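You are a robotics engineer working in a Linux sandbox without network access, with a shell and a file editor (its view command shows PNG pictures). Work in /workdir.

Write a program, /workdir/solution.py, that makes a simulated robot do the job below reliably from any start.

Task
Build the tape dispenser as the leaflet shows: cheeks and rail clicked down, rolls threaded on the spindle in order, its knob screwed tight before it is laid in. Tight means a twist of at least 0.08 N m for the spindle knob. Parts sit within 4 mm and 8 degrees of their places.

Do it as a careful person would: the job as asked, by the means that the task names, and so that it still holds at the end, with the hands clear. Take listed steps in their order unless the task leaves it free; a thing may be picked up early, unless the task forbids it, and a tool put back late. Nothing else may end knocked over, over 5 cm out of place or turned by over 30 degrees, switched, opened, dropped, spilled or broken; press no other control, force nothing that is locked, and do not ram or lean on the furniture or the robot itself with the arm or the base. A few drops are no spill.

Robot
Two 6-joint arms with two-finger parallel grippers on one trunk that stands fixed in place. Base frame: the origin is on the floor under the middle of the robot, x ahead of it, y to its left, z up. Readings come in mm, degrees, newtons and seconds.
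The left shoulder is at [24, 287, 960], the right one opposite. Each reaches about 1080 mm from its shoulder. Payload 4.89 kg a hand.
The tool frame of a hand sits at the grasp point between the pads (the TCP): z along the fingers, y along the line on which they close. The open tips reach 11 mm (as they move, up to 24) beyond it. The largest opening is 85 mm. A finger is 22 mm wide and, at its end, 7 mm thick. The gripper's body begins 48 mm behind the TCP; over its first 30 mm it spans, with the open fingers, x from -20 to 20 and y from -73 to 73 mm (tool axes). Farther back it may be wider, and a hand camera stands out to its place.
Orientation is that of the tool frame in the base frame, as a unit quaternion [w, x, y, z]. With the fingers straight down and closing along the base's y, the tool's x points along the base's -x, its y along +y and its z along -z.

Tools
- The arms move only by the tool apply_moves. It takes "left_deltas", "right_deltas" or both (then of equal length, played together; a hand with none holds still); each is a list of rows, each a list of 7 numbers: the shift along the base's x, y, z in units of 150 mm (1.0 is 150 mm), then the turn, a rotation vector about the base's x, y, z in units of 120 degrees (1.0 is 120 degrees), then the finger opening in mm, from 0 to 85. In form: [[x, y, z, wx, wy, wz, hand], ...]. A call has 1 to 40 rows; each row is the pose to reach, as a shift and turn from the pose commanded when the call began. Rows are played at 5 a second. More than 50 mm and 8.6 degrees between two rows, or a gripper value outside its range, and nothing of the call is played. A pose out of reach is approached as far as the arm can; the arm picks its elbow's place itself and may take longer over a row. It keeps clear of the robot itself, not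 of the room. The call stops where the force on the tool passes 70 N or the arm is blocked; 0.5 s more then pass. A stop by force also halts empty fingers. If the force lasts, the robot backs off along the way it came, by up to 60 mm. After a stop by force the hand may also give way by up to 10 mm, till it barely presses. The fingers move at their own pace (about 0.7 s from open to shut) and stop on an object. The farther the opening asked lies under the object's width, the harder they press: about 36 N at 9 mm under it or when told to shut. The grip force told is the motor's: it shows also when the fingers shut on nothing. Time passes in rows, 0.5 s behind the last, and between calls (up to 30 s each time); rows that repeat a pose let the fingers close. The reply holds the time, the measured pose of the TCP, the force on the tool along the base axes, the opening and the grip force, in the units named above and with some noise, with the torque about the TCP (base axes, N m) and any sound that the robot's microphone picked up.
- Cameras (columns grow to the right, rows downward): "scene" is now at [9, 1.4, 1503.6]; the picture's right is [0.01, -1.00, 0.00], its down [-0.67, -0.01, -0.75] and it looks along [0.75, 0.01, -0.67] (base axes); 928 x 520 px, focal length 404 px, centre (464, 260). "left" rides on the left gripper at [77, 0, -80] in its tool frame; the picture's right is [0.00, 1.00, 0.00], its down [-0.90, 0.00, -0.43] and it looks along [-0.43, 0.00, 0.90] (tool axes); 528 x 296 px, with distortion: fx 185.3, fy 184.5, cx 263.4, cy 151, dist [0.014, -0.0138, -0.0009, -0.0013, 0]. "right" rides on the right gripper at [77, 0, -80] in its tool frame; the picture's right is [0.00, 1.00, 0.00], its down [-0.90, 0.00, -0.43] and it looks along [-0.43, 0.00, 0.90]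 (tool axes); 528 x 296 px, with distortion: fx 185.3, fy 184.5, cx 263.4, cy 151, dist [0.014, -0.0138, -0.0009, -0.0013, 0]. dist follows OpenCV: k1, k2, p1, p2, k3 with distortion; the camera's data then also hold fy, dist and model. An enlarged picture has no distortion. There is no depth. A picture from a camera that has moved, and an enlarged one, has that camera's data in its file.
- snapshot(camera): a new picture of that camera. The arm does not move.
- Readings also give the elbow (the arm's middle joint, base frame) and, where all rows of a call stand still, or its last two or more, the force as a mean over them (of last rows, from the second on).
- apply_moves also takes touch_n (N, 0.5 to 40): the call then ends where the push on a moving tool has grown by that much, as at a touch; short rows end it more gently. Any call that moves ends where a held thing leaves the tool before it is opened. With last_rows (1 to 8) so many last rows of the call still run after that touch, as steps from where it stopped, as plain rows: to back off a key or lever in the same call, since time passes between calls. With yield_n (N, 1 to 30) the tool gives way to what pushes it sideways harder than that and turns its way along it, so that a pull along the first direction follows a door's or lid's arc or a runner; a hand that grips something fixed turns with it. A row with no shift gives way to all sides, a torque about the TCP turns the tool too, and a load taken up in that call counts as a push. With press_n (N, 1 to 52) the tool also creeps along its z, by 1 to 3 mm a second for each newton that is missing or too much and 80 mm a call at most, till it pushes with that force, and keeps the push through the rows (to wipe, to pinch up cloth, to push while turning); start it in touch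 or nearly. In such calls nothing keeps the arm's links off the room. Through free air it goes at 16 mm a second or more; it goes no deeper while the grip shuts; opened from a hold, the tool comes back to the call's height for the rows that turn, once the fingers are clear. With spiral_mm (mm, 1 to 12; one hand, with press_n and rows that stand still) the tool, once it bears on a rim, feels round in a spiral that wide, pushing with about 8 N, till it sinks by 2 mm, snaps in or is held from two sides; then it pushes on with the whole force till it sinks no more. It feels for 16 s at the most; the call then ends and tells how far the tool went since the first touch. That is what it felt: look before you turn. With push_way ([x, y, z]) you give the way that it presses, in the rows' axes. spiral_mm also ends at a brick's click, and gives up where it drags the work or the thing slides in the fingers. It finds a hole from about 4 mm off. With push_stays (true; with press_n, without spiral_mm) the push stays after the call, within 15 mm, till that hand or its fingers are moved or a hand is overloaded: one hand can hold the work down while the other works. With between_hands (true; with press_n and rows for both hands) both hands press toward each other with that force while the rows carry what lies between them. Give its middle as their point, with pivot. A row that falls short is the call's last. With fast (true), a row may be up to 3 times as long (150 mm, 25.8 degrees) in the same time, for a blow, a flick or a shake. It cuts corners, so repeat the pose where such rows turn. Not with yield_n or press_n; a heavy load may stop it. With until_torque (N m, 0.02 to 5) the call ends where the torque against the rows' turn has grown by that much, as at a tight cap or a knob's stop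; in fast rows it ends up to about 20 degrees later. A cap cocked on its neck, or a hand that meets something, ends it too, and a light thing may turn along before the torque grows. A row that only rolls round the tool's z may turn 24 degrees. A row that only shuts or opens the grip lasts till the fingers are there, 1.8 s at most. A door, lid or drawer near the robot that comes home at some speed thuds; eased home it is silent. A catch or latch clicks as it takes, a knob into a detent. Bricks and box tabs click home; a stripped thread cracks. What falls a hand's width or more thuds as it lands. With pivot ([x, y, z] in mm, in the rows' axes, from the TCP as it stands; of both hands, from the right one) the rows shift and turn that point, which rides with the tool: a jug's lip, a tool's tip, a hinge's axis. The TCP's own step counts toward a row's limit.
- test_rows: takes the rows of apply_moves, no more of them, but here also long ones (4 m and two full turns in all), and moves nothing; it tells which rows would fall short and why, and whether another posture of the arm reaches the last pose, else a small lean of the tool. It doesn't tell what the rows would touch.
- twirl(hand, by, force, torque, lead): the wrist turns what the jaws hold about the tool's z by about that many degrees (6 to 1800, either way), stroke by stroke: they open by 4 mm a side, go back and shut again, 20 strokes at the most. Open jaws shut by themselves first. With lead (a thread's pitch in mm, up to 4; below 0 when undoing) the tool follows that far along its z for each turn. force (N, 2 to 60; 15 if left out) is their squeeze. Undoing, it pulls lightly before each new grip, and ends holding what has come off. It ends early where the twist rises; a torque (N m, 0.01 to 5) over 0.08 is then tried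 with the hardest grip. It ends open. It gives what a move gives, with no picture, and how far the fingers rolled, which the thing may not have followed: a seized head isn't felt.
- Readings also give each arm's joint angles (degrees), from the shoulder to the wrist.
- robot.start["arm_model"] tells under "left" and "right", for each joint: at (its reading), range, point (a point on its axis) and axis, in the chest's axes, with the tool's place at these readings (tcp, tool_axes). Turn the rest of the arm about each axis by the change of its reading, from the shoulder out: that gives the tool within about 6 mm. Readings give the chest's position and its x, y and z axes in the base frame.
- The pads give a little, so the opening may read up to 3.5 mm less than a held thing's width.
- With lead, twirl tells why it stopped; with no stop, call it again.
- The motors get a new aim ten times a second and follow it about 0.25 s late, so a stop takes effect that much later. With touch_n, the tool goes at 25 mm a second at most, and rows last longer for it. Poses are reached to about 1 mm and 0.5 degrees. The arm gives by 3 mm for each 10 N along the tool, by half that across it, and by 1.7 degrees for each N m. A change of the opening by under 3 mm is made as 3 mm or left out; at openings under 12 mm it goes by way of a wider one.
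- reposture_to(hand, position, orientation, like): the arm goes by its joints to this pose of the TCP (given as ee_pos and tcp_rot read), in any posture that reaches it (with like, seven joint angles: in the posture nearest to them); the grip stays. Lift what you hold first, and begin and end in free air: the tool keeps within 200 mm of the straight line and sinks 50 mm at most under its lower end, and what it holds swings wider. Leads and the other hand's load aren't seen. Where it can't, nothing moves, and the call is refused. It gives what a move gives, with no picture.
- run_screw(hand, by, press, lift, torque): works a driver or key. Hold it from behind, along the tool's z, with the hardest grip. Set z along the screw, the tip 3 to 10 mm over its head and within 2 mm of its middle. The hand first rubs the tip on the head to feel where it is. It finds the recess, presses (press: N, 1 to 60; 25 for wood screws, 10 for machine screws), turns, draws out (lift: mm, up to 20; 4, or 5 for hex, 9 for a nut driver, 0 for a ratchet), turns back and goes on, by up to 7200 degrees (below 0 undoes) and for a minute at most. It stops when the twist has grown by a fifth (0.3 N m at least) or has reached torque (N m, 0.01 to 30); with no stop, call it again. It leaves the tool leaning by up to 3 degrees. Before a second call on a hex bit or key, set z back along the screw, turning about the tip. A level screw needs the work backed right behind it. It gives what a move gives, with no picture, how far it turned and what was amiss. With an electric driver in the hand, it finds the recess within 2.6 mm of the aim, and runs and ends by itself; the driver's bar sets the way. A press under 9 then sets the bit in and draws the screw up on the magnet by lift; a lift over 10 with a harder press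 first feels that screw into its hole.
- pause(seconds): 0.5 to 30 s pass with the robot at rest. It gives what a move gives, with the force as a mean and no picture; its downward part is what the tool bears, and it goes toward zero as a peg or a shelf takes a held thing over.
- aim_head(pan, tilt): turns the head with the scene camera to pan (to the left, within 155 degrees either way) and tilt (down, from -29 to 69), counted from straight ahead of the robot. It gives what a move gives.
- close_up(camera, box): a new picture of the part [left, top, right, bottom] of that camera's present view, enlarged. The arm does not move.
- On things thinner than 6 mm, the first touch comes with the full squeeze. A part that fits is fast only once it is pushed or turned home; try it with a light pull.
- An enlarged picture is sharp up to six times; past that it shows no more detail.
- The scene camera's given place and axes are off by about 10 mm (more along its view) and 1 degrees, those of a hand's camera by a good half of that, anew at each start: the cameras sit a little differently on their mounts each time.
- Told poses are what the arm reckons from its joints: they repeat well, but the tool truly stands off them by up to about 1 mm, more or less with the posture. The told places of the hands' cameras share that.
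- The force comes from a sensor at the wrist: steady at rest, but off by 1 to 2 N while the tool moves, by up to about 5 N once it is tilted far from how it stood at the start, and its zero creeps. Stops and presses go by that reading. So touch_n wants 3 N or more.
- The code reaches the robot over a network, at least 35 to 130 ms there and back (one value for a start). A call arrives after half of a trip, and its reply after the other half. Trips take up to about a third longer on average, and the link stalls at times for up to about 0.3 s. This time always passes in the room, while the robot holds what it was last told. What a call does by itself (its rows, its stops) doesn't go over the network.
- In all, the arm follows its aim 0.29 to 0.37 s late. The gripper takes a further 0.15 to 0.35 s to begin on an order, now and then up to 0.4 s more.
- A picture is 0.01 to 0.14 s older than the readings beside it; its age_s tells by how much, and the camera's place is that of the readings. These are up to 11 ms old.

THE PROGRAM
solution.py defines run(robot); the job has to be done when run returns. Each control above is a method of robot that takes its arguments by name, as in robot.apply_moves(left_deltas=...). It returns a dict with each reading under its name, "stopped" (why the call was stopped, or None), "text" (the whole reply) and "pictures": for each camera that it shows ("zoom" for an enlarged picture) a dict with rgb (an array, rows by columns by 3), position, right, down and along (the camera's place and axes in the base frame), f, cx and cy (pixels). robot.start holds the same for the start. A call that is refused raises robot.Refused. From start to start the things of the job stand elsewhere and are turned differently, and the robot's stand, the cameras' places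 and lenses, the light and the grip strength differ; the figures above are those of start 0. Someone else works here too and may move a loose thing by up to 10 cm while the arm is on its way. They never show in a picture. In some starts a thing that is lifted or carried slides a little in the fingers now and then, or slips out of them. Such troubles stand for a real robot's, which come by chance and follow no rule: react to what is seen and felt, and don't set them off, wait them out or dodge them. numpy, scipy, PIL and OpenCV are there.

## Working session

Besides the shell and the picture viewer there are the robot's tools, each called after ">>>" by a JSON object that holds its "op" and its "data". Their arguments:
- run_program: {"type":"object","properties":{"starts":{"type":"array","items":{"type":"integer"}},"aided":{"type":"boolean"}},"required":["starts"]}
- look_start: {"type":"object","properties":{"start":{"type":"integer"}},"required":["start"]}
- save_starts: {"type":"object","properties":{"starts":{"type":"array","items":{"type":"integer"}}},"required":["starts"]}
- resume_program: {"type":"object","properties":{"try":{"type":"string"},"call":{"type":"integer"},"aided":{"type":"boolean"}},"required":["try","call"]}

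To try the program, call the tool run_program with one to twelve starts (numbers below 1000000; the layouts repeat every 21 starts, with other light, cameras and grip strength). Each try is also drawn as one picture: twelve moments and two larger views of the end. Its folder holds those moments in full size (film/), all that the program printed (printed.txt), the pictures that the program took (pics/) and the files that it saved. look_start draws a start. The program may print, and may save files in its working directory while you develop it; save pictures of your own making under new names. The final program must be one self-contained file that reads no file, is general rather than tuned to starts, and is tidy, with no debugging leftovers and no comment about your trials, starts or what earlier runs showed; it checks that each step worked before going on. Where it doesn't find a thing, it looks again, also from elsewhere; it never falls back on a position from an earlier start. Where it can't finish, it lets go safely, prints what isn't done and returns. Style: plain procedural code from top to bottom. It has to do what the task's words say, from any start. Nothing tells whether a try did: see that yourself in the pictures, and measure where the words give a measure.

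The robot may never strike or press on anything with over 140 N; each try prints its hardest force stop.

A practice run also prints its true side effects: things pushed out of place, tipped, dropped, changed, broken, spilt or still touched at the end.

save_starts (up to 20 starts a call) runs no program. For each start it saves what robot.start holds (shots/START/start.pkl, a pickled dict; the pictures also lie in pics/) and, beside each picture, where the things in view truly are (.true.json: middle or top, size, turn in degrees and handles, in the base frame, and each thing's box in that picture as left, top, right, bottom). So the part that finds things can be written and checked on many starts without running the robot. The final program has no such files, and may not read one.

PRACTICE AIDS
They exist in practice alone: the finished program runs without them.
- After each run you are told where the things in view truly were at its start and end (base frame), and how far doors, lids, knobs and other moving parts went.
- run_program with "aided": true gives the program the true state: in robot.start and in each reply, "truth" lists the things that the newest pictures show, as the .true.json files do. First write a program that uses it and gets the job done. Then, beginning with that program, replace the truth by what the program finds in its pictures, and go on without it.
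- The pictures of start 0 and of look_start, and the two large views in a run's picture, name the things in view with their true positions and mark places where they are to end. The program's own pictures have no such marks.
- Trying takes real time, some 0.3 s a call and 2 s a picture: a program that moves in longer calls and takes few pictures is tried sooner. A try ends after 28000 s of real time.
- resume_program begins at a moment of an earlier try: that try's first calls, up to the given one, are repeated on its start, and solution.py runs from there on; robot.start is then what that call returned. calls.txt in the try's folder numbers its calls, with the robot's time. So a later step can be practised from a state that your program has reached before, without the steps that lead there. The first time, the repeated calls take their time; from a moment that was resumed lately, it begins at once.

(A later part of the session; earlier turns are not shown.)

```bash
cd /workdir && ls && wc -l src/*.py exp/*.py && cat src/10_head.py src/20_shapes.py
```

```text
build.py
dev
exp
pics
runs
shots
solution.py
src
start0
survey
tmp
   81 src/10_head.py
  134 src/20_shapes.py
  134 src/30_arm.py
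  116 src/40_motion.py
  198 src/50_vision.py
  184 src/55_search.py
  245 src/60_look.py
  256 src/70_grasp.py
  119 src/80_steps.py
   33 exp/aid.py
   47 exp/dump.py
   32 exp/e1.py
    7 exp/e2.py
   32 exp/e3.py
   11 exp/e4.py
   21 exp/e5.py
   17 exp/e6.py
   93 exp/survey_old.py
 1760 total
"""Builds the tape dispenser: cheeks, rail, rolls, knob, then the spindle is laid in.

Lengths are in mm and angles in degrees. A pose is a 4 x 4 matrix in the robot's base frame.
`job` holds all that is known: the last readings, where things lie and what the hands hold.
"""
from functools import lru_cache
from itertools import product
from types import SimpleNamespace

import cv2
import numpy as np
from scipy import ndimage
from scipy.optimize import least_squares, linear_sum_assignment
from scipy.spatial.distance import cdist
from scipy.spatial.transform import Rotation

HANDS = ("left", "right")
OTHER = {"left": "right", "right": "left"}
X, Y, Z = np.eye(3)


class Setback(Exception):
    """A step did not work out; the text says why."""


# ---------------------------------------------------------------- poses

def unit(vectors):
    vectors = np.asarray(vectors, float)
    return vectors / np.maximum(np.linalg.norm(vectors, axis=-1, keepdims=True), 1e-9)


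def shift(x=0.0, y=0.0, z=0.0):
    pose = np.eye(4)
    pose[:3, 3] = x, y, z
    return pose


def turn(axis, degrees=1.0):
    pose = np.eye(4)
    pose[:3, :3] = cv2.Rodrigues(np.radians(degrees) * np.asarray(axis, float))[0]
    return pose


def nudge(six):
    """The pose for three shifts and a rotation vector."""
    return shift(*six[:3]) @ turn(six[3:])


def inverse(pose):
    return np.linalg.inv(pose)


def place(pose, points):
    """Points carried by a pose, or by each of many poses."""
    turned = np.asarray(points, float) @ np.swapaxes(pose[..., :3, :3], -1, -2)
    return turned + (pose[..., None, :3, 3] if pose.ndim > 2 else pose[:3, 3])


def step_between(start, end):
    """Shift and rotation vector, along the base axes, that lead from one pose to another."""
    rotation = Rotation.from_matrix(end[..., :3, :3] @ np.swapaxes(start[..., :3, :3], -1, -2))
    return end[..., :3, 3] - start[..., :3, 3], rotation.as_rotvec(degrees=True)


def apart(start, end):
    """Distance and angle between two poses."""
    return [np.linalg.norm(step, axis=-1) for step in step_between(start, end)]


def straight(start, end, spacing=5.0):
    """Poses on the straight way from one pose to another."""
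    move, spin = step_between(start, end)
    count = int(max(np.linalg.norm(move), 3 * np.linalg.norm(spin)) / spacing) + 2
    shares = np.linspace(0, 1, count)[:, None]
    poses = np.tile(start, (count, 1, 1))
    poses[:, :3, :3] = Rotation.from_rotvec(shares * spin, degrees=True).as_matrix() @ start[:3, :3]
    poses[:, :3, 3] += shares * move
    return poses


# ---------------------------------------------------------------- shapes

def prism(outline, low, high, frame=np.eye(4), plain=False):
    """An outline in x and y, drawn out along z. A plain solid lacks the thing's own colour."""
    outline = np.array(outline, float)
    return SimpleNamespace(outline=outline, round=False, frame=frame, plain=plain,
                           low=np.append(outline.min(0), low), high=np.append(outline.max(0), high))


def block(xs, ys, zs, frame=np.eye(4), plain=False):
    return prism([(xs[0], ys[0]), (xs[1], ys[0]), (xs[1], ys[1]), (xs[0], ys[1])], *zs, frame, plain)


def lathe(outline, frame=np.eye(4), plain=False):
    """An outline of (radius, height) points, turned round z."""
    outline = np.array(outline, float)
    radius, top = outline.max(0)
    return SimpleNamespace(outline=outline, round=True, frame=frame, plain=plain,
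                           low=np.array([-radius, -radius, outline[:, 1].min()]),
                           high=np.array([radius, radius, top]))


ROLLS = ["roll pink", "roll orange", "roll yellow", "roll green", "roll teal", "roll purple"]
CHEEKS = ["cheek one", "cheek two"]
LEAFLETS = ["leaflet one", "leaflet two"]
PARTS = ["base", "spindle", *CHEEKS, "rail", "knob", *ROLLS]
TABLE_HEIGHT = 740.0
BASE_TOP = 20.5
PEG_HEIGHT = 10.5
PEGS = [(-59.25, -6), (-59.25, 26), (59.25, -6), (59.25, 26), (-30, -33), (30, -33)]
SEATS = {"cheek": [shift(x, 10, BASE_TOP) @ turn(Z, 90) for x in (-59.25, 59.25)],
         "rail": [shift(0, -33, BASE_TOP)]}
ROLL_HEIGHT = 15.0
FLANGE_TOP = 33.0
BARREL_TOP = 125.5
STUD_TOP = 138.0
CRADLE = shift(-79.25, 10, BASE_TOP + 36) @ turn(Y, 90)
LEAN = turn(Y, 28) @ turn(Z, -90) @ turn(X, 90)
CHEEK_SIDE = [(27, 0), (27, 30), (17, 52), (9.5, 52), (6.5, 47.3), (6.5, 30)]
SPINDLE_FOOT = [(0, 0), (18, 0), (18, 11), (5.8, 11), (5.8, 29), (19, 29), (19, FLANGE_TOP)]
KNOB_OUTLINE = [(0, 0), (19, 0), (19, 4), (5.8, 4), (5.8, 22), (18.2, 22), (18.2, 32), (0, 33)]
SHAPES = {
    "table": [block((-300, 300), (-600, 600), (-30, 0))],
    "wall": [block((300, 400), (-1500, 1500), (-100, 1500))],
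    "leaflet": [block((-210, 210), (0, 297), (-2, 0), LEAN), block((0, 190), (-210, 210), (0, 2))],
    "base": [block((-95, 95), (-45, 45), (4, BASE_TOP)), block((-92, 92), (-42, 42), (0, 4), plain=True)]
    + [lathe([(0, 0), (2.9, 0), (2.9, PEG_HEIGHT), (0, PEG_HEIGHT)], shift(*peg, BASE_TOP), True) for peg in PEGS],
    "cheek": [prism(CHEEK_SIDE + [(-x, z) for x, z in CHEEK_SIDE[::-1]], -7, 7, turn(X, 90))],
    "rail": [block((-45, 45), (-7, 7), (0, 24))],
    "roll": [lathe([(inner, 0), (outer, 0), (outer, ROLL_HEIGHT), (inner, ROLL_HEIGHT)], plain=inner < 15)
             for inner, outer in ((14.8, 16.2), (16.2, 22))],
    "spindle": [lathe(SPINDLE_FOOT + [(14.1, FLANGE_TOP), (14.1, 122.3), (12, BARREL_TOP), (0, BARREL_TOP)]),
                lathe([(0, BARREL_TOP), (2.8, BARREL_TOP), (2.8, STUD_TOP - 1), (0, STUD_TOP)], plain=True)],
    "knob": [lathe(KNOB_OUTLINE)],
}


def kind_of(name):
    """Things are named by their kind and, if there are several, a second word: "roll pink"."""
    return name.split()[0]


def outline_distance(outline, points, on_axis):
    """Signed distance from flat points to a closed outline; a side on the turning axis is no surface."""
    start, side = outline, np.roll(outline, -1, 0) - outline
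    dx, dy = points[:, :1] - start[:, 0], points[:, 1:] - start[:, 1]
    share = np.clip((dx * side[:, 0] + dy * side[:, 1]) / (side ** 2).sum(1), 0, 1)
    distance = np.hypot(dx - share * side[:, 0], dy - share * side[:, 1])
    if on_axis:
        distance = distance[:, (start[:, 0] > 0) | (side[:, 0] != 0)]
    crossed = ((dy >= 0) != (dy >= side[:, 1])) & ((dx * side[:, 1] - dy * side[:, 0]) * side[:, 1] < 0)
    return np.where(crossed.sum(1) % 2, -1, 1) * distance.min(1)


def distance_to(kind, pose, points, exact_within=30.0):
    """Signed distance from points to a thing; farther off, its solids' boxes stand in for it."""
    nearest = np.full(len(points), np.inf)
    for solid in SHAPES[kind]:
        local = place(inverse(pose @ solid.frame), points)
        beyond = np.maximum(solid.low - local, local - solid.high)
        distance = np.sqrt((np.maximum(beyond, 0) ** 2).sum(1))
        close = distance < exact_within
        if solid.round:
            flat = np.column_stack([np.hypot(*local[close, :2].T), local[close, 2]])
            distance[close] = outline_distance(solid.outline, flat, True)
        else:
            across, along = outline_distance(solid.outline, local[close, :2], False), beyond[close, 2]
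            distance[close] = (np.hypot(np.maximum(across, 0), np.maximum(along, 0))
                               + np.minimum(np.maximum(across, along), 0))
        nearest = np.minimum(nearest, distance)
    return nearest


def along_line(start, end, spacing):
    count = max(1, round(np.linalg.norm(np.subtract(end, start)) / spacing))
    return np.array(start) + np.outer((np.arange(count) + 0.5) / count, np.subtract(end, start))


def ring(radius, height, spacing):
    angles = np.linspace(0, 2 * np.pi, max(6, round(2 * np.pi * radius / spacing)), endpoint=False)
    return np.column_stack([radius * np.cos(angles), radius * np.sin(angles), np.full(len(angles), height)])


@lru_cache(None)
def skin(kind, spacing):
    """Points all over a thing's surface, and which of them have the thing's own colour."""
    points, coloured = [], []
    for solid in SHAPES[kind]:
        sides = zip(solid.outline, np.roll(solid.outline, -1, 0))
        rim = np.vstack([solid.outline] + [along_line(start, end, spacing) for start, end in sides])
        if solid.round:
            local = np.vstack([ring(radius, height, spacing) for radius, height in rim if radius > 0])
        else:
            xs, ys, zs = [np.linspace(low, high, int((high - low) / spacing) + 2)
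                          for low, high in zip(solid.low, solid.high)]
            face = np.array(list(product(xs, ys)))
            face = face[outline_distance(solid.outline, face, False) < 0]
            local = np.array([(*p, z) for z in zs for p in rim] + [(*p, z) for z in zs[[0, -1]] for p in face])
        points.append(place(solid.frame, local))
        coloured.append(np.full(len(local), not solid.plain))
    return np.vstack(points), np.concatenate(coloured)


@lru_cache(None)
def bounds_of(kind):
    """The lowest and the highest corner of the box round a thing."""
    corners = np.vstack([place(solid.frame, list(product(*zip(solid.low, solid.high)))) for solid in SHAPES[kind]])
    return np.array([corners.min(0), corners.max(0)])


def middle_of(kind):
    return bounds_of(kind).mean(0)
```

```bash
cd /workdir && cat src/30_arm.py src/40_motion.py
```

```text
# ---------------------------------------------------------------- the arms and what they could hit

SHOULDER = np.array([60.0, 420.0, 960.0])
MIRROR = {"left": np.eye(4), "right": np.diag([1.0, -1.0, 1.0, 1.0])}
JOINT_LOW = np.array([-165, -90, 14, -60, 22, -170])
JOINT_HIGH = np.array([165, 107, 158, 267, 158, 170])
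PARKED = np.array([-8.0, -22.0, 112.0, 90.0, 90.0, -8.0])
HAND_CAMERA = shift(77, 0, -80) @ turn(Y, -25.5) @ turn(Z, 90)
SPARE_ROOM = {"leaflet": 6.0, "wall": 30.0}
CLUTTER_CORNER = np.array([-400.0, -700.0, 0.0])
CLUTTER_CELL = 8.0


def arm_at(hand, joints):
    """For rows of six joint angles: the tool's poses, and the middles and radii of balls that fill the links."""
    pan, lift, bend, pitch, yaw, roll = np.radians(np.atleast_2d(joints)).T[..., None]
    out = np.cos(pan) * X - np.sin(pan) * Y
    side = np.sin(pan) * X + np.cos(pan) * Y
    shoulder = SHOULDER - 138 * side
    elbow = shoulder + 425 * (np.sin(lift) * out + np.cos(lift) * Z)
    wrist = elbow + 131 * side + 392 * (np.sin(lift + bend) * out + np.cos(lift + bend) * Z)
    link = np.cos(lift + bend - pitch) * out - np.sin(lift + bend - pitch) * Z
    z = np.sin(yaw) * np.cross(side, link) - np.cos(yaw) * side
    x = np.sin(roll) * np.cross(z, link) - np.cos(roll) * link
    bent, flange = wrist - 127 * side, wrist - 127 * side + 100 * link
    tools = np.tile(np.eye(4), (len(z), 1, 1))
    tools[:, :3] = np.stack([x, np.cross(z, x), z, flange + 242 * z], -1)
    limbs = [(shoulder, elbow, 6, 75), (elbow + 131 * side, wrist, 8, 54), (wrist + 22 * side, bent, 4, 54),
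             (bent - 22 * link, flange, 3, 54), (flange - 22 * z, flange + 40 * z, 2, 54)]
    middles = np.concatenate([np.linspace(start, end, count, axis=1) for start, end, count, _ in limbs], 1)
    radii = np.concatenate([np.full(count, radius) for _, _, count, radius in limbs])
    return MIRROR[hand] @ tools @ MIRROR[hand], middles @ MIRROR[hand][:3, :3], radii


def joints_for(hand, tools):
    """Joint angles for tool poses, elbow up and wrist unflipped; not-a-number where out of reach."""
    tools = MIRROR[hand] @ np.reshape(tools, (-1, 4, 4)) @ MIRROR[hand]
    x, z = tools[:, :3, 0], tools[:, :3, 2]
    flange = tools[:, :3, 3] - 242 * z - SHOULDER
    with np.errstate(invalid="ignore"):
        pan = -np.arctan2(flange[:, 1], flange[:, 0]) - np.arcsin(134 / np.hypot(flange[:, 0], flange[:, 1]))
        out = np.outer(np.cos(pan), X) - np.outer(np.sin(pan), Y)
        side = np.cross(Z, out)
        link = unit(np.cross(z, side))
        wrist = flange - 100 * link
        ahead, height = (wrist * out).sum(1), wrist[:, 2]
        bend = np.arccos((ahead ** 2 + height ** 2 - 425 ** 2 - 392 ** 2) / (2 * 425 * 392))
        lift = np.arctan2(ahead, height) - np.arctan2(392 * np.sin(bend), 425 + 392 * np.cos(bend))
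        pitch = (lift + bend + np.arctan2(link[:, 2], (link * out).sum(1)) + 1.35) % (2 * np.pi) - 1.35
        yaw = np.arccos(-(z * side).sum(1))
        roll = np.arctan2((x * np.cross(z, link)).sum(1), -(x * link).sum(1))
    return np.degrees(np.column_stack([pan, lift, bend, pitch, yaw, roll]))


def joint_room(joints):
    """How far the nearest joint is from its limit; below zero where a pose is out of reach."""
    return np.nan_to_num(np.minimum(joints - JOINT_LOW, JOINT_HIGH - joints).min(-1), nan=-99.0)


def tip_reach(opening):
    """How far the fingertips stand beyond the tool's grasp point."""
    return np.sqrt(57 ** 2 - (opening / 2 - 5.5) ** 2) - 32.4


@lru_cache(None)
def gripper_balls(opening):
    """Rows of x, y, z and radius in the tool's frame; the first 30 fill the pads."""
    tip, half = tip_reach(opening), opening / 2
    swing = np.radians(46 * (1 - opening / 85) - 7)
    knuckle = (30.6 + 31.7 * np.cos(swing), -83.5 + 31.7 * np.sin(swing))
    chain = [(30.6, -83.5), knuckle, (half + 25.7, tip - 51), (half + 9, tip - 30)]
    links = np.vstack([np.linspace(start, end, 4)[:3] for start, end in zip(chain, chain[1:])]
                      + [np.linspace((17, -70), (half + 9, tip - 45), 3)])
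    pads = [(x, half + 3.5, tip - back, 3.5) for x in (-7.5, 0, 7.5) for back in (3.5, 10, 17, 24, 31)]
    rest = [(x, half + 6.8, tip - back, 6.8) for x in (-5, 5) for back in (13, 22, 31)]
    rest += [(x, y, z, 9.5) for x in (-11, 11) for y, z in links] + [(0, 15, -69, 21)]
    body = [(*point, 21) for point in ring(22, -94, 18)] + [(0, 0, z, 45) for z in (-115, -145, -175)]
    body += [(-42, 0, -92, 19), (-42, 0, -110, 19), (55, 0, -100, 21), (78, 0, -97, 24)]
    pads, rest = np.array(pads), np.array(rest)
    return np.vstack([pads, pads * [1, -1, 1, 1], rest, rest * [1, -1, 1, 1], body])


def robot_balls(hand, tools, opening, load=None):
    """Middles and radii of balls that fill an arm, its gripper and its load, for each tool pose."""
    balls = gripper_balls(round(opening))
    if load:
        points = place(load.grip, skin(kind_of(load.name), 9.0)[0])
        balls = np.vstack([balls, np.column_stack([points, np.zeros(len(points))])])
    _, links, radii = arm_at(hand, np.nan_to_num(joints_for(hand, tools)))
    middles = np.concatenate([place(np.reshape(tools, (-1, 4, 4)), balls[:, :3]), links], 1)
    return middles, np.concatenate([balls[:, 3], radii])


def robot_now(job, hand):
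    middles, radii = robot_balls(hand, job.tool[hand], job.opening[hand], job.load[hand])
    return middles[0], radii


def room_at(job, points, skip=()):
    """Distance from points to the nearest thing on the table, the table itself or the wall."""
    room = np.full(len(points), 200.0)
    for name, pose in job.things.items():
        kind = kind_of(name)
        if name in skip:
            continue
        near = slice(None)
        if kind not in ("table", "wall", "leaflet"):
            near = np.abs(points - pose[:3, 3]).max(1) < 260
        room[near] = np.minimum(room[near], distance_to(kind, pose, points[near]) - SPARE_ROOM.get(kind, 0))
    if job.clutter is not None:
        cells = (place(inverse(job.things["table"]), points) - CLUTTER_CORNER) / CLUTTER_CELL
        room = np.minimum(room, ndimage.map_coordinates(job.clutter, cells.T, order=1, cval=200.0))
    return room


def clearance(job, hand, tools, opening, load=None, skip=(), alone=False):
    """For each tool pose, how far the arm and its load keep from all else; below zero if it can't be taken."""
    tools = np.reshape(tools, (-1, 4, 4))
    clear = np.full(len(tools), -99.0)
    reached = np.flatnonzero(joint_room(joints_for(hand, tools)) > 0)
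    others, other_radii = robot_now(job, OTHER[hand])
    for batch in np.array_split(reached, len(reached) // 100 + 1) if len(reached) else []:
        middles, radii = robot_balls(hand, tools[batch], opening, load)
        points = middles.reshape(-1, 3)
        room = room_at(job, points, skip)
        trunk = np.hypot(np.maximum(points[:, 0] - 60, 0), np.maximum(np.abs(points[:, 1]) - 60, 0)) - 90
        room = np.where(trunk < 100, np.minimum(room, trunk), room)
        if not alone:
            near = np.flatnonzero((cdist(points, others[::8]).min(1) < 260))
            room[near] = np.minimum(room[near], (cdist(points[near], others) - other_radii).min(1))
        clear[batch] = (room.reshape(len(batch), -1) - radii).min(1)
    return clear


# ---------------------------------------------------------------- moving

def note(job, reply):
    """Keeps a reply's readings."""
    job.reply = reply
    for hand in HANDS:
        w, x, y, z = reply[hand + "_tcp_rot"]
        job.tool[hand] = shift(*reply[hand + "_ee_pos"])
        job.tool[hand][:3, :3] = Rotation.from_quat([x, y, z, w]).as_matrix()
        job.opening[hand] = float(np.clip(reply[hand + "_finger_gap"], 0, 85))
    return reply


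def send(job, hand, tools, **options):
    """Plays tool poses as the rows of one call."""
    moves, spins = step_between(job.tool[hand], np.reshape(tools, (-1, 4, 4)))
    rows = np.column_stack([moves / 150, spins / 120, np.full(len(moves), job.asked[hand])])
    return note(job, job.robot.apply_moves(**{hand + "_deltas": rows.tolist()}, **options))


def paced(path, pace):
    """Poses along a path, at most `pace` mm from each other, closer together at both ends."""
    distances, angles = apart(path[:-1], path[1:])
    spent = np.append(0, np.cumsum(np.maximum(distances / pace, angles / min(7.5, pace / 3)) + 1e-6))
    ramp = min(2.0, spent[-1] / 2)
    times = np.linspace(0, spent[-1] + 2 * ramp, int(spent[-1] + 2 * ramp) + 2)[1:]
    eased = np.interp(times, [0, ramp, 2 * ramp, times[-1] - 2 * ramp + 1e-9, times[-1] - ramp, times[-1]],
                      [0, ramp / 4, ramp, spent[-1] - ramp, spent[-1] - ramp / 4, spent[-1]])
    poses = []
    for position in np.interp(eased, spent, np.arange(len(path))):
        index = min(int(position), len(path) - 2)
        move, spin = step_between(path[index], path[index + 1])
        pose = turn(spin, position - index) @ path[index]
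        pose[:3, 3] = path[index, :3, 3] + (position - index) * move
        poses.append(pose)
    return np.array(poses)


def follow(job, hand, path, pace=40.0, **options):
    """Moves along a path and checks that the tool got there."""
    poses = paced(path, pace)
    for batch in np.array_split(poses, len(poses) // 39 + 1):
        if send(job, hand, [*batch, batch[-1]], **options)["stopped"]:
            raise Setback(f"the {hand} arm was stopped: {job.reply['stopped']}")
    distance, angle = apart(job.tool[hand], path[-1])
    if distance > 6 or angle > 4:
        raise Setback(f"the {hand} arm fell short by {distance:.0f} mm and {angle:.0f} degrees")


def glide(job, hand, goal, pace=15.0):
    follow(job, hand, straight(job.tool[hand], goal), pace)


def set_fingers(job, hand, opening):
    job.asked[hand] = float(np.clip(opening, 0, 85))
    return send(job, hand, [job.tool[hand]] * 2)


def arc(hand, start, end, height):
    """A way that turns the wrist as its joints would, while the tool rises to a height and goes straight across."""
    first, last = joints_for(hand, np.array([start, end]))
    length = np.linalg.norm(end[:3, 3] - start[:3, 3])
    shares = np.linspace(0, 1, int(max(length / 14, np.abs(last - first).max() / 3)) + 2)[:, None]
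    across = arm_at(hand, first + shares * (last - first))[0]
    if height is not None:
        across[:, :3, 3] = start[:3, 3] + shares * (end[:3, 3] - start[:3, 3])
        across[:, 2, 3] = np.maximum(across[:, 2, 3], height)
    return np.concatenate([straight(start, across[0], 10), across[1:-1], straight(across[-1], end, 10)])


def passable(job, hand, path, margin, skip=()):
    """Whether a path keeps a margin from everything; near its ends it may keep as little as they do."""
    joints = joints_for(hand, path)
    if joint_room(joints).min() < -3 or np.abs(np.diff(joints, axis=0)).max() > 20:
        return False
    clear = clearance(job, hand, path, job.opening[hand], job.load[hand], skip)
    gone = np.append(0, np.cumsum(apart(path[:-1], path[1:])[0]))
    wanted = np.minimum(clear[0] + 0.15 * gone, clear[-1] + 0.15 * (gone[-1] - gone)) - 1.5
    return bool(np.all(clear >= np.minimum(wanted, margin)))


def find_way(job, hand, goal):
    """A free path for the tool. A load is carried as low as it can be."""
    start, table = job.tool[hand], job.things["table"][2, 3]
    heights = [table + rise for rise in (0, 60, 90, 120, 160, 200, 250, 320)]
    ways = heights + [None] if job.load[hand] else [None] + heights
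    for height in ways:
        path = arc(hand, start, goal, height)
        if passable(job, hand, path, 14):
            return path
    chance = np.random.default_rng(0)
    halfway = joints_for(hand, np.array([start, goal])).mean(0)
    stops = arm_at(hand, halfway + chance.normal(0, [14, 14, 18, 30, 25, 50], (400, 6)))[0]
    stops = stops[clearance(job, hand, stops, job.opening[hand], job.load[hand]) > 25]
    detours = apart(start, stops)[0] + apart(goal, stops)[0]
    for stop in stops[np.argsort(detours)][:80:2]:
        for height in (None, table + 120):
            path = np.concatenate([arc(hand, start, stop, height), arc(hand, stop, goal, height)])
            if passable(job, hand, path, 10):
                return path
    raise Setback(f"no free way for the {hand} arm")


def travel(job, hand, goal):
    follow(job, hand, find_way(job, hand, goal), 30.0 if job.load[hand] else 45.0)


def park(job, hand):
    """Takes an arm out of the head camera's way, swung outward where there is room for that."""
    goal, wide = arm_at(hand, [PARKED, PARKED + [-28, 8, -6, 2, 0, -28]])[0]
    if clearance(job, hand, wide, 85)[0] > 95:
        goal = wide
    if apart(job.tool[hand], goal)[0] > 10:
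        travel(job, hand, goal)
```

```bash
cd /workdir && cat src/50_vision.py src/55_search.py
```

```text
# ---------------------------------------------------------------- pictures

PICTURE_SIZE = {"scene": (928, 520), "left": (528, 296), "right": (528, 296)}
FLAT = np.eye(6)[:, [0, 1, 5]]
FREE = np.eye(6)


def told_pose(picture):
    told = shift(*picture["position"])
    told[:3, :3] = Rotation.from_matrix(np.column_stack([picture[axis] for axis in ("right", "down", "along")])).as_matrix()
    return told


def whole_view(job, camera):
    """What a camera would see now: its pose and lens, and the robot and its loads in front of it."""
    lens = job.lenses[camera]
    arms = [robot_balls(hand, job.tool[hand], job.opening[hand]) for hand in HANDS]
    return SimpleNamespace(camera=camera, told=told_pose(lens) if camera == "scene" else job.tool[camera] @ HAND_CAMERA,
                           f=lens["f"], centre=np.array([lens["cx"], lens["cy"]]), size=np.array(PICTURE_SIZE[camera]),
                           balls=np.vstack([np.column_stack([middles[0], radii]) for middles, radii in arms]),
                           loads={load.name: job.tool[hand] @ load.grip for hand, load in job.load.items() if load})


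def as_view(job, camera, picture):
    view = whole_view(job, camera)
    view.told, view.f, view.centre = told_pose(picture), picture["f"], np.array([picture["cx"], picture["cy"]])
    view.rgb, view.maps = np.asarray(picture["rgb"], np.float32), {}
    view.size = np.array(view.rgb.shape[1::-1])
    return view


def eye_of(job, view):
    return view.told @ job.mounts[view.camera]


def project(view, eye, points):
    """Pixels and depths of points."""
    local = (points - eye[:3, 3]) @ eye[:3, :3]
    depth = np.maximum(local[..., 2], 1.0)
    return view.centre + view.f * local[..., :2] / depth[..., None], depth


def in_picture(view, pixels, border=2):
    return np.all((pixels > border) & (pixels < view.size - 1 - border), -1)


def sample(image, pixels):
    """An image's values at rows of pixels."""
    pixels = np.asarray(pixels, np.float32)
    return cv2.remap(image, pixels[..., 0], pixels[..., 1], cv2.INTER_LINEAR, borderMode=cv2.BORDER_REPLICATE)


def close_up(job, camera, points):
    """An enlarged picture that holds these points."""
    whole = whole_view(job, camera)
    size = whole.size
    pixels = np.clip(project(whole, eye_of(job, whole), points)[0], 0, size)
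    half = size / 2 * np.clip((np.ptp(pixels, axis=0) / size).max(), 1 / 6, 0.98)
    middle = np.clip((pixels.min(0) + pixels.max(0)) / 2, half + 1, size - half - 1)
    reply = job.robot.close_up(camera=camera, box=np.append(middle - half, middle + half).tolist())
    return as_view(job, camera, reply["pictures"]["zoom"])


def picture_of(job, camera, kind, pose, margin):
    points = place(pose, skin(kind, 9.0)[0])
    return close_up(job, camera, np.vstack([points + margin * way for way in (X, -X, Y, -Y)]))


# ---------------------------------------------------------------- fitting a shape to the edges in a picture

def edges_of(kind, pose, eye, spacing):
    """Points on a thing's edges and round outlines, with their directions, in the thing's frame."""
    points, ways = [], []
    for solid in SHAPES[kind]:
        sides = list(zip(solid.outline, np.roll(solid.outline, -1, 0)))
        if solid.round:
            x, y, _ = place(inverse(pose @ solid.frame), eye[:3, 3])
            rings = [ring(radius, height, spacing) for radius, height in solid.outline if radius > 0]
            pieces = [(circle, unit(np.cross(Z, circle))) for circle in rings]
            lines = []
            for ((radius, low), (upper, high)), sign in product(sides, (-1, 1)):
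                if 0 < radius == upper < np.hypot(x, y) and low < high:
                    angle = np.arctan2(y, x) + sign * np.arccos(radius / np.hypot(x, y))
                    lines.append([(radius * np.cos(angle), radius * np.sin(angle), z) for z in (low, high)])
        else:
            heights, pieces = (solid.low[2], solid.high[2]), []
            lines = [((*start, z), (*end, z)) for start, end in sides for z in heights]
            lines += [[(*corner, z) for z in heights] for corner in solid.outline]
        for start, end in lines:
            line = along_line(start, end, spacing)
            pieces.append((line, np.tile(unit(np.subtract(end, start)), (len(line), 1))))
        points += [place(solid.frame, piece) for piece, _ in pieces]
        ways += [way @ solid.frame[:3, :3].T for _, way in pieces]
    return np.vstack(points), np.vstack(ways)


def hidden_by(kind, pose, eye, points):
    """Which points a thing hides from the camera."""
    rays, hidden = unit(eye[:3, 3] - points), np.zeros(len(points), bool)
    for index, solid in enumerate(SHAPES[kind]):
        frame = inverse(pose @ solid.frame)
        starts, ways = place(frame, points), rays @ frame[:3, :3].T + 1e-9
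        bounds = np.sort([(solid.low - starts) / ways, (solid.high - starts) / ways], 0)
        enter, leave = np.maximum(bounds[0].max(1), 0.0), bounds[1].min(1)
        crossing = np.flatnonzero((leave > enter + 0.5) & ~hidden)
        lengths = np.linspace(enter[crossing], leave[crossing], 26, axis=1)[:, 1:-1, None]
        inner = (starts[crossing, None] + lengths * ways[crossing, None]).reshape(-1, 3)
        flat = np.column_stack([np.hypot(*inner[:, :2].T), inner[:, 2]]) if solid.round else inner[:, :2]
        hidden[crossing] = (outline_distance(solid.outline, flat, solid.round) < -0.03).reshape(-1, 24).any(1)
    return hidden


def behind_robot(view, eye, points):
    balls = view.balls[np.linalg.norm(view.balls[:, :3] - eye[:3, 3], axis=1) > view.balls[:, 3] + 12]
    rays, towards = points - eye[:3, 3], balls[:, :3] - eye[:3, 3]
    lengths = np.linalg.norm(rays, axis=1, keepdims=True)
    ahead = (rays / lengths) @ towards.T
    return np.any(((towards ** 2).sum(1) - ahead ** 2 < balls[:, 3] ** 2) & (ahead > 0) & (ahead < lengths), 1)


def in_sight(job, view, name, pose, points):
    """Which points of a thing show in a picture: not hidden by itself, by another thing or by the robot."""
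    eye = eye_of(job, view)
    seen = in_picture(view, project(view, eye, points)[0]) & ~behind_robot(view, eye, points)
    for other, at in {**job.things, **view.loads, name: pose}.items():
        if other == name or kind_of(other) not in ("table", "wall"):
            seen[seen] = ~hidden_by(kind_of(other), at, eye, points[seen])
    return seen


def smoothed(view, blur):
    key = ("smooth", round(blur, 1))
    if key not in view.maps:
        view.maps[key] = cv2.GaussianBlur(np.log(view.rgb + 40), (0, 0), key[1])
    return view.maps[key]


def edges_across(job, view, name, pose, reach):
    """For each model edge point in sight: the picture's edges on a line across it, up to `reach` mm either way."""
    kind, eye = kind_of(name), eye_of(job, view)
    local, ways = edges_of(kind, pose, eye, max(2.0, np.ptp(bounds_of(kind), axis=0).max() / 70))
    seen = in_sight(job, view, name, pose, place(pose, local))
    local, ways = local[seen], ways[seen] @ pose[:3, :3].T
    if len(local) < 12:
        return None
    points = place(pose, local)
    pixels, depth = project(view, eye, points)
    along = unit(project(view, eye, points + 0.1 * ways)[0] - pixels)
    normals, scale = along[:, ::-1] * [1, -1], view.f / depth
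    pitch = max(0.5, reach * np.median(scale) / 24)
    offsets = pitch * np.arange(-26, 27)
    image = smoothed(view, max(0.7, pitch, 0.12 * np.median(scale)))
    lines = pixels[:, None] + offsets[:, None] * normals[:, None]
    half = np.maximum(0.7 * scale, 1.5)[:, None, None] * along[:, None]
    colours = np.mean([sample(image, lines + share * half) for share in (-1, -0.5, 0, 0.5, 1)], 0)
    slope = np.linalg.norm(colours[:, 2:] - colours[:, :-2], axis=2)
    before, here, after = slope[:, :-2], slope[:, 1:-1], slope[:, 2:]
    fine = (before - after) / np.minimum(before - 2 * here + after, -1e-9) / 2
    usual = max(0.5 * np.median(slope.max(1)), 0.02)
    strength = np.where((here > before) & (here >= after), here ** 2 / (here ** 2 + usual ** 2), 0)
    return SimpleNamespace(view=view, local=local, pixels=pixels, normals=normals, scale=scale, strength=strength,
                           offsets=offsets[2:-2] + pitch * np.clip(fine, -0.5, 0.5))


def match(found, moved, width):
    """The offset of the picture's edge that lies nearest to each moved model point, and the trust in it."""
    width = np.maximum(width * found.scale, 0.9)[:, None]
    weights = found.strength * np.exp(-0.5 * ((found.offsets - moved[:, None]) / width) ** 2)
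    sharp = weights ** 2 + 1e-12
    return (sharp * found.offsets).sum(1) / sharp.sum(1), weights.max(1)


def fit(job, views, name, pose, reach, freedom=FLAT):
    """Moves a thing's model onto the pictures' edges. The columns of `freedom` are the shifts and turns
    about its middle, along the base axes, that it may make. Also tells what share of its edges were found."""
    for reach in np.maximum([reach, reach / 2.5, reach / 6], 1.5):
        middle = place(pose, middle_of(kind_of(name)))
        sightings = [found for found in (edges_across(job, view, name, pose, reach) for view in views) if found]
        if not sightings:
            return SimpleNamespace(pose=pose, support=0.0, sightings=[])
        for found in sightings:
            eye, points = eye_of(job, found.view), place(pose, found.local)
            moves = [place(nudge(0.01 * way), points - middle) + middle for way in freedom.T]
            found.rates = np.column_stack([100 * ((project(found.view, eye, move)[0] - found.pixels)
                                                  * found.normals).sum(1) for move in moves])
        change = np.zeros(freedom.shape[1])
        for width in np.geomspace(reach / 2, max(reach / 8, 0.3), 8):
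            normal, pull = np.eye(len(change)) * 0.5 / reach ** 2, np.zeros(len(change))
            for found in sightings:
                found.aim, found.trust = match(found, found.rates @ change, width)
                weighted = found.rates.T * found.trust / (found.scale ** 2 + 4)
                normal, pull = normal + weighted @ found.rates, pull + weighted @ found.aim
            change = np.linalg.solve(normal, pull)
        pose = shift(*middle) @ nudge(freedom @ change) @ shift(*-middle) @ pose
    support = np.concatenate([match(found, found.rates @ change, 0.4 * reach)[1] for found in sightings]).mean()
    return SimpleNamespace(pose=pose, support=support, sightings=sightings)


# ---------------------------------------------------------------- searching a picture for a thing

# hue, its spread and the least saturation
WOOD = (36, 11, 0.22)
TINTS = {"base": (17, 8, 0.3), "roll pink": (345, 20, 0.12), "roll orange": (26, 9, 0.25), "roll yellow": (49, 9, 0.2),
         "roll green": (112, 24, 0.15), "roll teal": (174, 20, 0.15), "roll purple": (282, 22, 0.15)}


def blocked_by_robot(job, view):
    if "robot" not in view.maps:
        mask = np.zeros(view.rgb.shape[:2], np.uint8)
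        pixels, depths = project(view, eye_of(job, view), view.balls[:, :3])
        for pixel, depth, radius in zip(pixels, depths, view.balls[:, 3]):
            if depth > radius + 25:
                cv2.circle(mask, np.round(pixel).astype(int).tolist(), int(radius * view.f / depth + 1), 1, -1)
        view.maps["robot"] = mask > 0
    return view.maps["robot"]


def edge_field(job, view, blur):
    """Per pixel, how surely an edge runs close by, as a vector at twice the angle of the edge's normal."""
    key = ("edges", round(blur))
    if key not in view.maps:
        blur = max(key[1], 1)
        fine = max(0.7, blur / 3)
        dy, dx = np.gradient(smoothed(view, fine), axis=(0, 1))
        tensor = np.dstack([(dx * dx - dy * dy).sum(2), (2 * dx * dy).sum(2), (dx * dx + dy * dy).sum(2)])
        tensor[blocked_by_robot(job, view)] = 0
        tensor = cv2.GaussianBlur(tensor, (0, 0), blur)
        view.maps[key] = tensor[..., :2] / (tensor[..., 2:] + 0.006 / (fine * blur))
    return view.maps[key]


def on_table(job, view, height=0.0):
    """Per pixel, where its ray meets the level of the table, in the table's frame."""
    eye = inverse(job.things["table"]) @ eye_of(job, view)
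    rows, columns = np.indices(view.rgb.shape[:2], np.float32)
    rays = np.dstack([(columns - view.centre[0]) / view.f, (rows - view.centre[1]) / view.f, np.ones_like(rows)])
    rays = rays @ eye[:3, :3].T
    return eye[:3, 3] + rays * ((height - eye[2, 3]) / np.minimum(rays[..., 2:], -1e-3))


def over_table(points, inset):
    """For points in the table's frame: whether they are that far within its edges."""
    return np.all(np.abs(points[..., :2]) < bounds_of("table")[1, :2] - inset, -1)


def colours(job, view):
    """Hue, saturation and brightness, with the bare table taken as white."""
    if "colours" not in view.maps:
        rgb = cv2.GaussianBlur(view.rgb, (0, 0), 1.0) + 4
        white = np.full(3, np.percentile(rgb, 90))
        if "table" in job.things:
            top = rgb[over_table(on_table(job, view), 20) & ~blocked_by_robot(job, view)][::7]
            if len(top) > 500:
                greyness = top.min(1) / top.max(1)
                white = np.median(top[greyness >= np.percentile(greyness, 60)], 0)
        view.maps["colours"] = cv2.split(cv2.cvtColor((rgb / white).astype(np.float32), cv2.COLOR_RGB2HSV))
    return view.maps["colours"]


def ramp(values, none, full):
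    return np.clip((values - none) / (full - none), 0, 1)


def hue_gap(hue, other):
    return np.abs((hue - other + 180) % 360 - 180)


def likeness(job, view, name):
    """Per pixel, how well its colour suits a thing, from 0 to 1."""
    if name not in view.maps:
        hue, saturation, brightness = colours(job, view)
        if kind_of(name) in ("table", "leaflet"):
            like = ramp(saturation, 0.4, 0.1) * ramp(brightness, 0.1, 0.25)
        elif name == "knob":
            like = ramp(brightness, 0.65, 0.3) * ramp(saturation, 0.5, 0.35)
        else:
            middle, spread, least = TINTS.get(name, WOOD)
            like = ramp(hue_gap(hue, middle), 2 * spread, spread) * ramp(saturation, least / 2.5, least)
        view.maps[name] = np.where(blocked_by_robot(job, view), 0.3, like).astype(np.float32)
    return view.maps[name]


def probes(kind, pose, eye):
    """Where to test a picture for a thing: points on its visible edges with their directions, points that
    show its colour, and points just beside its outline."""
    size = np.ptp(bounds_of(kind), axis=0).max()
    local, ways = edges_of(kind, pose, eye, max(6.0, size / 22))
    edges, ways = place(pose, local), ways @ pose[:3, :3].T
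    seen = ~hidden_by(kind, pose, eye, edges)
    edges, ways = edges[seen], ways[seen]
    points, coloured = skin(kind, max(7.0, size // 12))
    inner = place(pose, points[coloured][::coloured.sum() // 90 + 1])
    aside = max(5.0, size / 25) * unit(np.cross(ways, edges - eye[:3, 3]))
    outer = np.vstack([edges + aside, edges - aside])
    outer = outer[~hidden_by(kind, pose, eye, outer + size * unit(outer - eye[:3, 3]))]
    return edges, ways, inner[~hidden_by(kind, pose, eye, inner)], outer


def rate_poses(job, view, name, rests, spots, grain):
    """Rates each resting pose at each spot by the edges and colours that the picture shows there."""
    kind, eye = kind_of(name), eye_of(job, view)
    size = np.ptp(bounds_of(kind), axis=0).max()
    field = edge_field(job, view, 0.6 * grain * view.f / np.median(project(view, eye, spots)[1]))
    like = likeness(job, view, name)
    ratings = np.zeros((len(spots), len(rests)))
    groups = np.unique(spots // max(150, size), axis=0, return_inverse=True)[1].ravel()
    for group, (index, rest) in product(range(groups.max() + 1), enumerate(rests)):
        centre = spots[groups == group].mean(0)
        moves = spots[groups == group, None] - centre
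        edges, ways, inner, outer = probes(kind, shift(*centre) @ rest, eye)
        edges, ahead, inner, outer = [project(view, eye, points + moves)[0]
                                      for points in (edges, edges + ways, inner, outer)]
        dx, dy = np.moveaxis(unit(ahead - edges), -1, 0)
        agreement = (sample(field, edges) * np.stack([dy * dy - dx * dx, -2 * dx * dy], -1)).sum(-1)
        ratings[groups == group, index] = ((agreement * in_picture(view, edges)).mean(1)
                                           + 0.7 * (sample(like, inner) * in_picture(view, inner)).mean(1)
                                           - 0.7 * sample(like, outer).mean(1))
    return ratings


def colour_merit(job, view, name, pose):
    """How much more a thing's place shows its colour than the picture around it does."""
    kind, eye = kind_of(name), eye_of(job, view)
    shares = []
    for points in probes(kind, pose, eye)[2:]:
        points = points[in_sight(job, view, name, pose, points)]
        if len(points) < 8:
            return 0.0
        shares.append(sample(likeness(job, view, name), project(view, eye, points)[0][None]).mean())
    return max(shares[0] - 0.7 * shares[1], 0.0)


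def search(job, view, name, rests, spots, grain, count):
    """Fits a thing at the few best rated places; the best fit comes first."""
    finds = []
    ratings = rate_poses(job, view, name, rests, spots, grain) if len(spots) else np.zeros((1, 1))
    while len(finds) < count and ratings.max() > 0.25:
        spot, rest = np.unravel_index(ratings.argmax(), ratings.shape)
        found = fit(job, [view], name, shift(*spots[spot]) @ rests[rest], 1.5 * grain)
        found.merit = found.support * colour_merit(job, view, name, found.pose)
        finds.append(found)
        alike = apart(np.array(rests), rests[rest])[1] < 25
        ratings[np.ix_(np.linalg.norm(spots - spots[spot], axis=1) < 5 * grain, alike)] = 0
    return sorted(finds, key=lambda found: -found.merit)


def grid(xs, ys, step, height=0.0):
    xs, ys = np.meshgrid(np.arange(xs[0], xs[1] + 1, step), np.arange(ys[0], ys[1] + 1, step))
    return np.column_stack([xs.ravel(), ys.ravel(), np.full(xs.size, height)])


def resting_poses(kind, toppled):
    """The ways a thing can lie on a level surface with its middle over the origin: as it is handed out, or others."""
    lying, standing, upended = turn(X, 90), np.eye(4), turn(X, 180)
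    ways = {"base": ([(standing, 360)], []),
            "cheek": ([(lying, 360)], [(standing, 180), (upended, 180), (turn(Y, 90), 360)]),
            "rail": ([(lying, 180)], [(standing, 180), (turn(Y, 90), 180)]),
            "roll": ([(standing, 1)], [(lying, 180)]),
            "spindle": ([(standing, 1)], [(lying, 360)]),
            "knob": ([(standing, 1)], [(upended, 1), (lying, 360)])}[kind][toppled]
    step = int(np.clip(800 / np.ptp(bounds_of(kind), axis=0).max(), 5, 15))
    rests = []
    for way, span in ways:
        corners = place(way, bounds_of(kind))
        settled = shift(*-corners.mean(0)[:2], -corners[:, 2].min()) @ way
        rests += [turn(Z, yaw) @ settled for yaw in range(0, span, step)]
    return rests


def likely_spots(job, view, name, spots, rise):
    """The spots that are in the picture, not taken by another thing, and where a thing's colour shows."""
    eye = eye_of(job, view)
    pixels, depths = project(view, eye, spots + rise * Z)
    window = int(44 * view.f / np.median(depths)) | 1
    amount = sample(cv2.blur(likeness(job, view, name), (window, window)), pixels[:, None])[:, 0]
    spots = spots[in_picture(view, pixels) & (amount > 0.1)]
    for other, pose in job.things.items():
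        if other != name and kind_of(other) not in ("table", "wall"):
            spots = spots[distance_to(kind_of(other), pose, spots + 8 * Z) > 5]
    return spots
```

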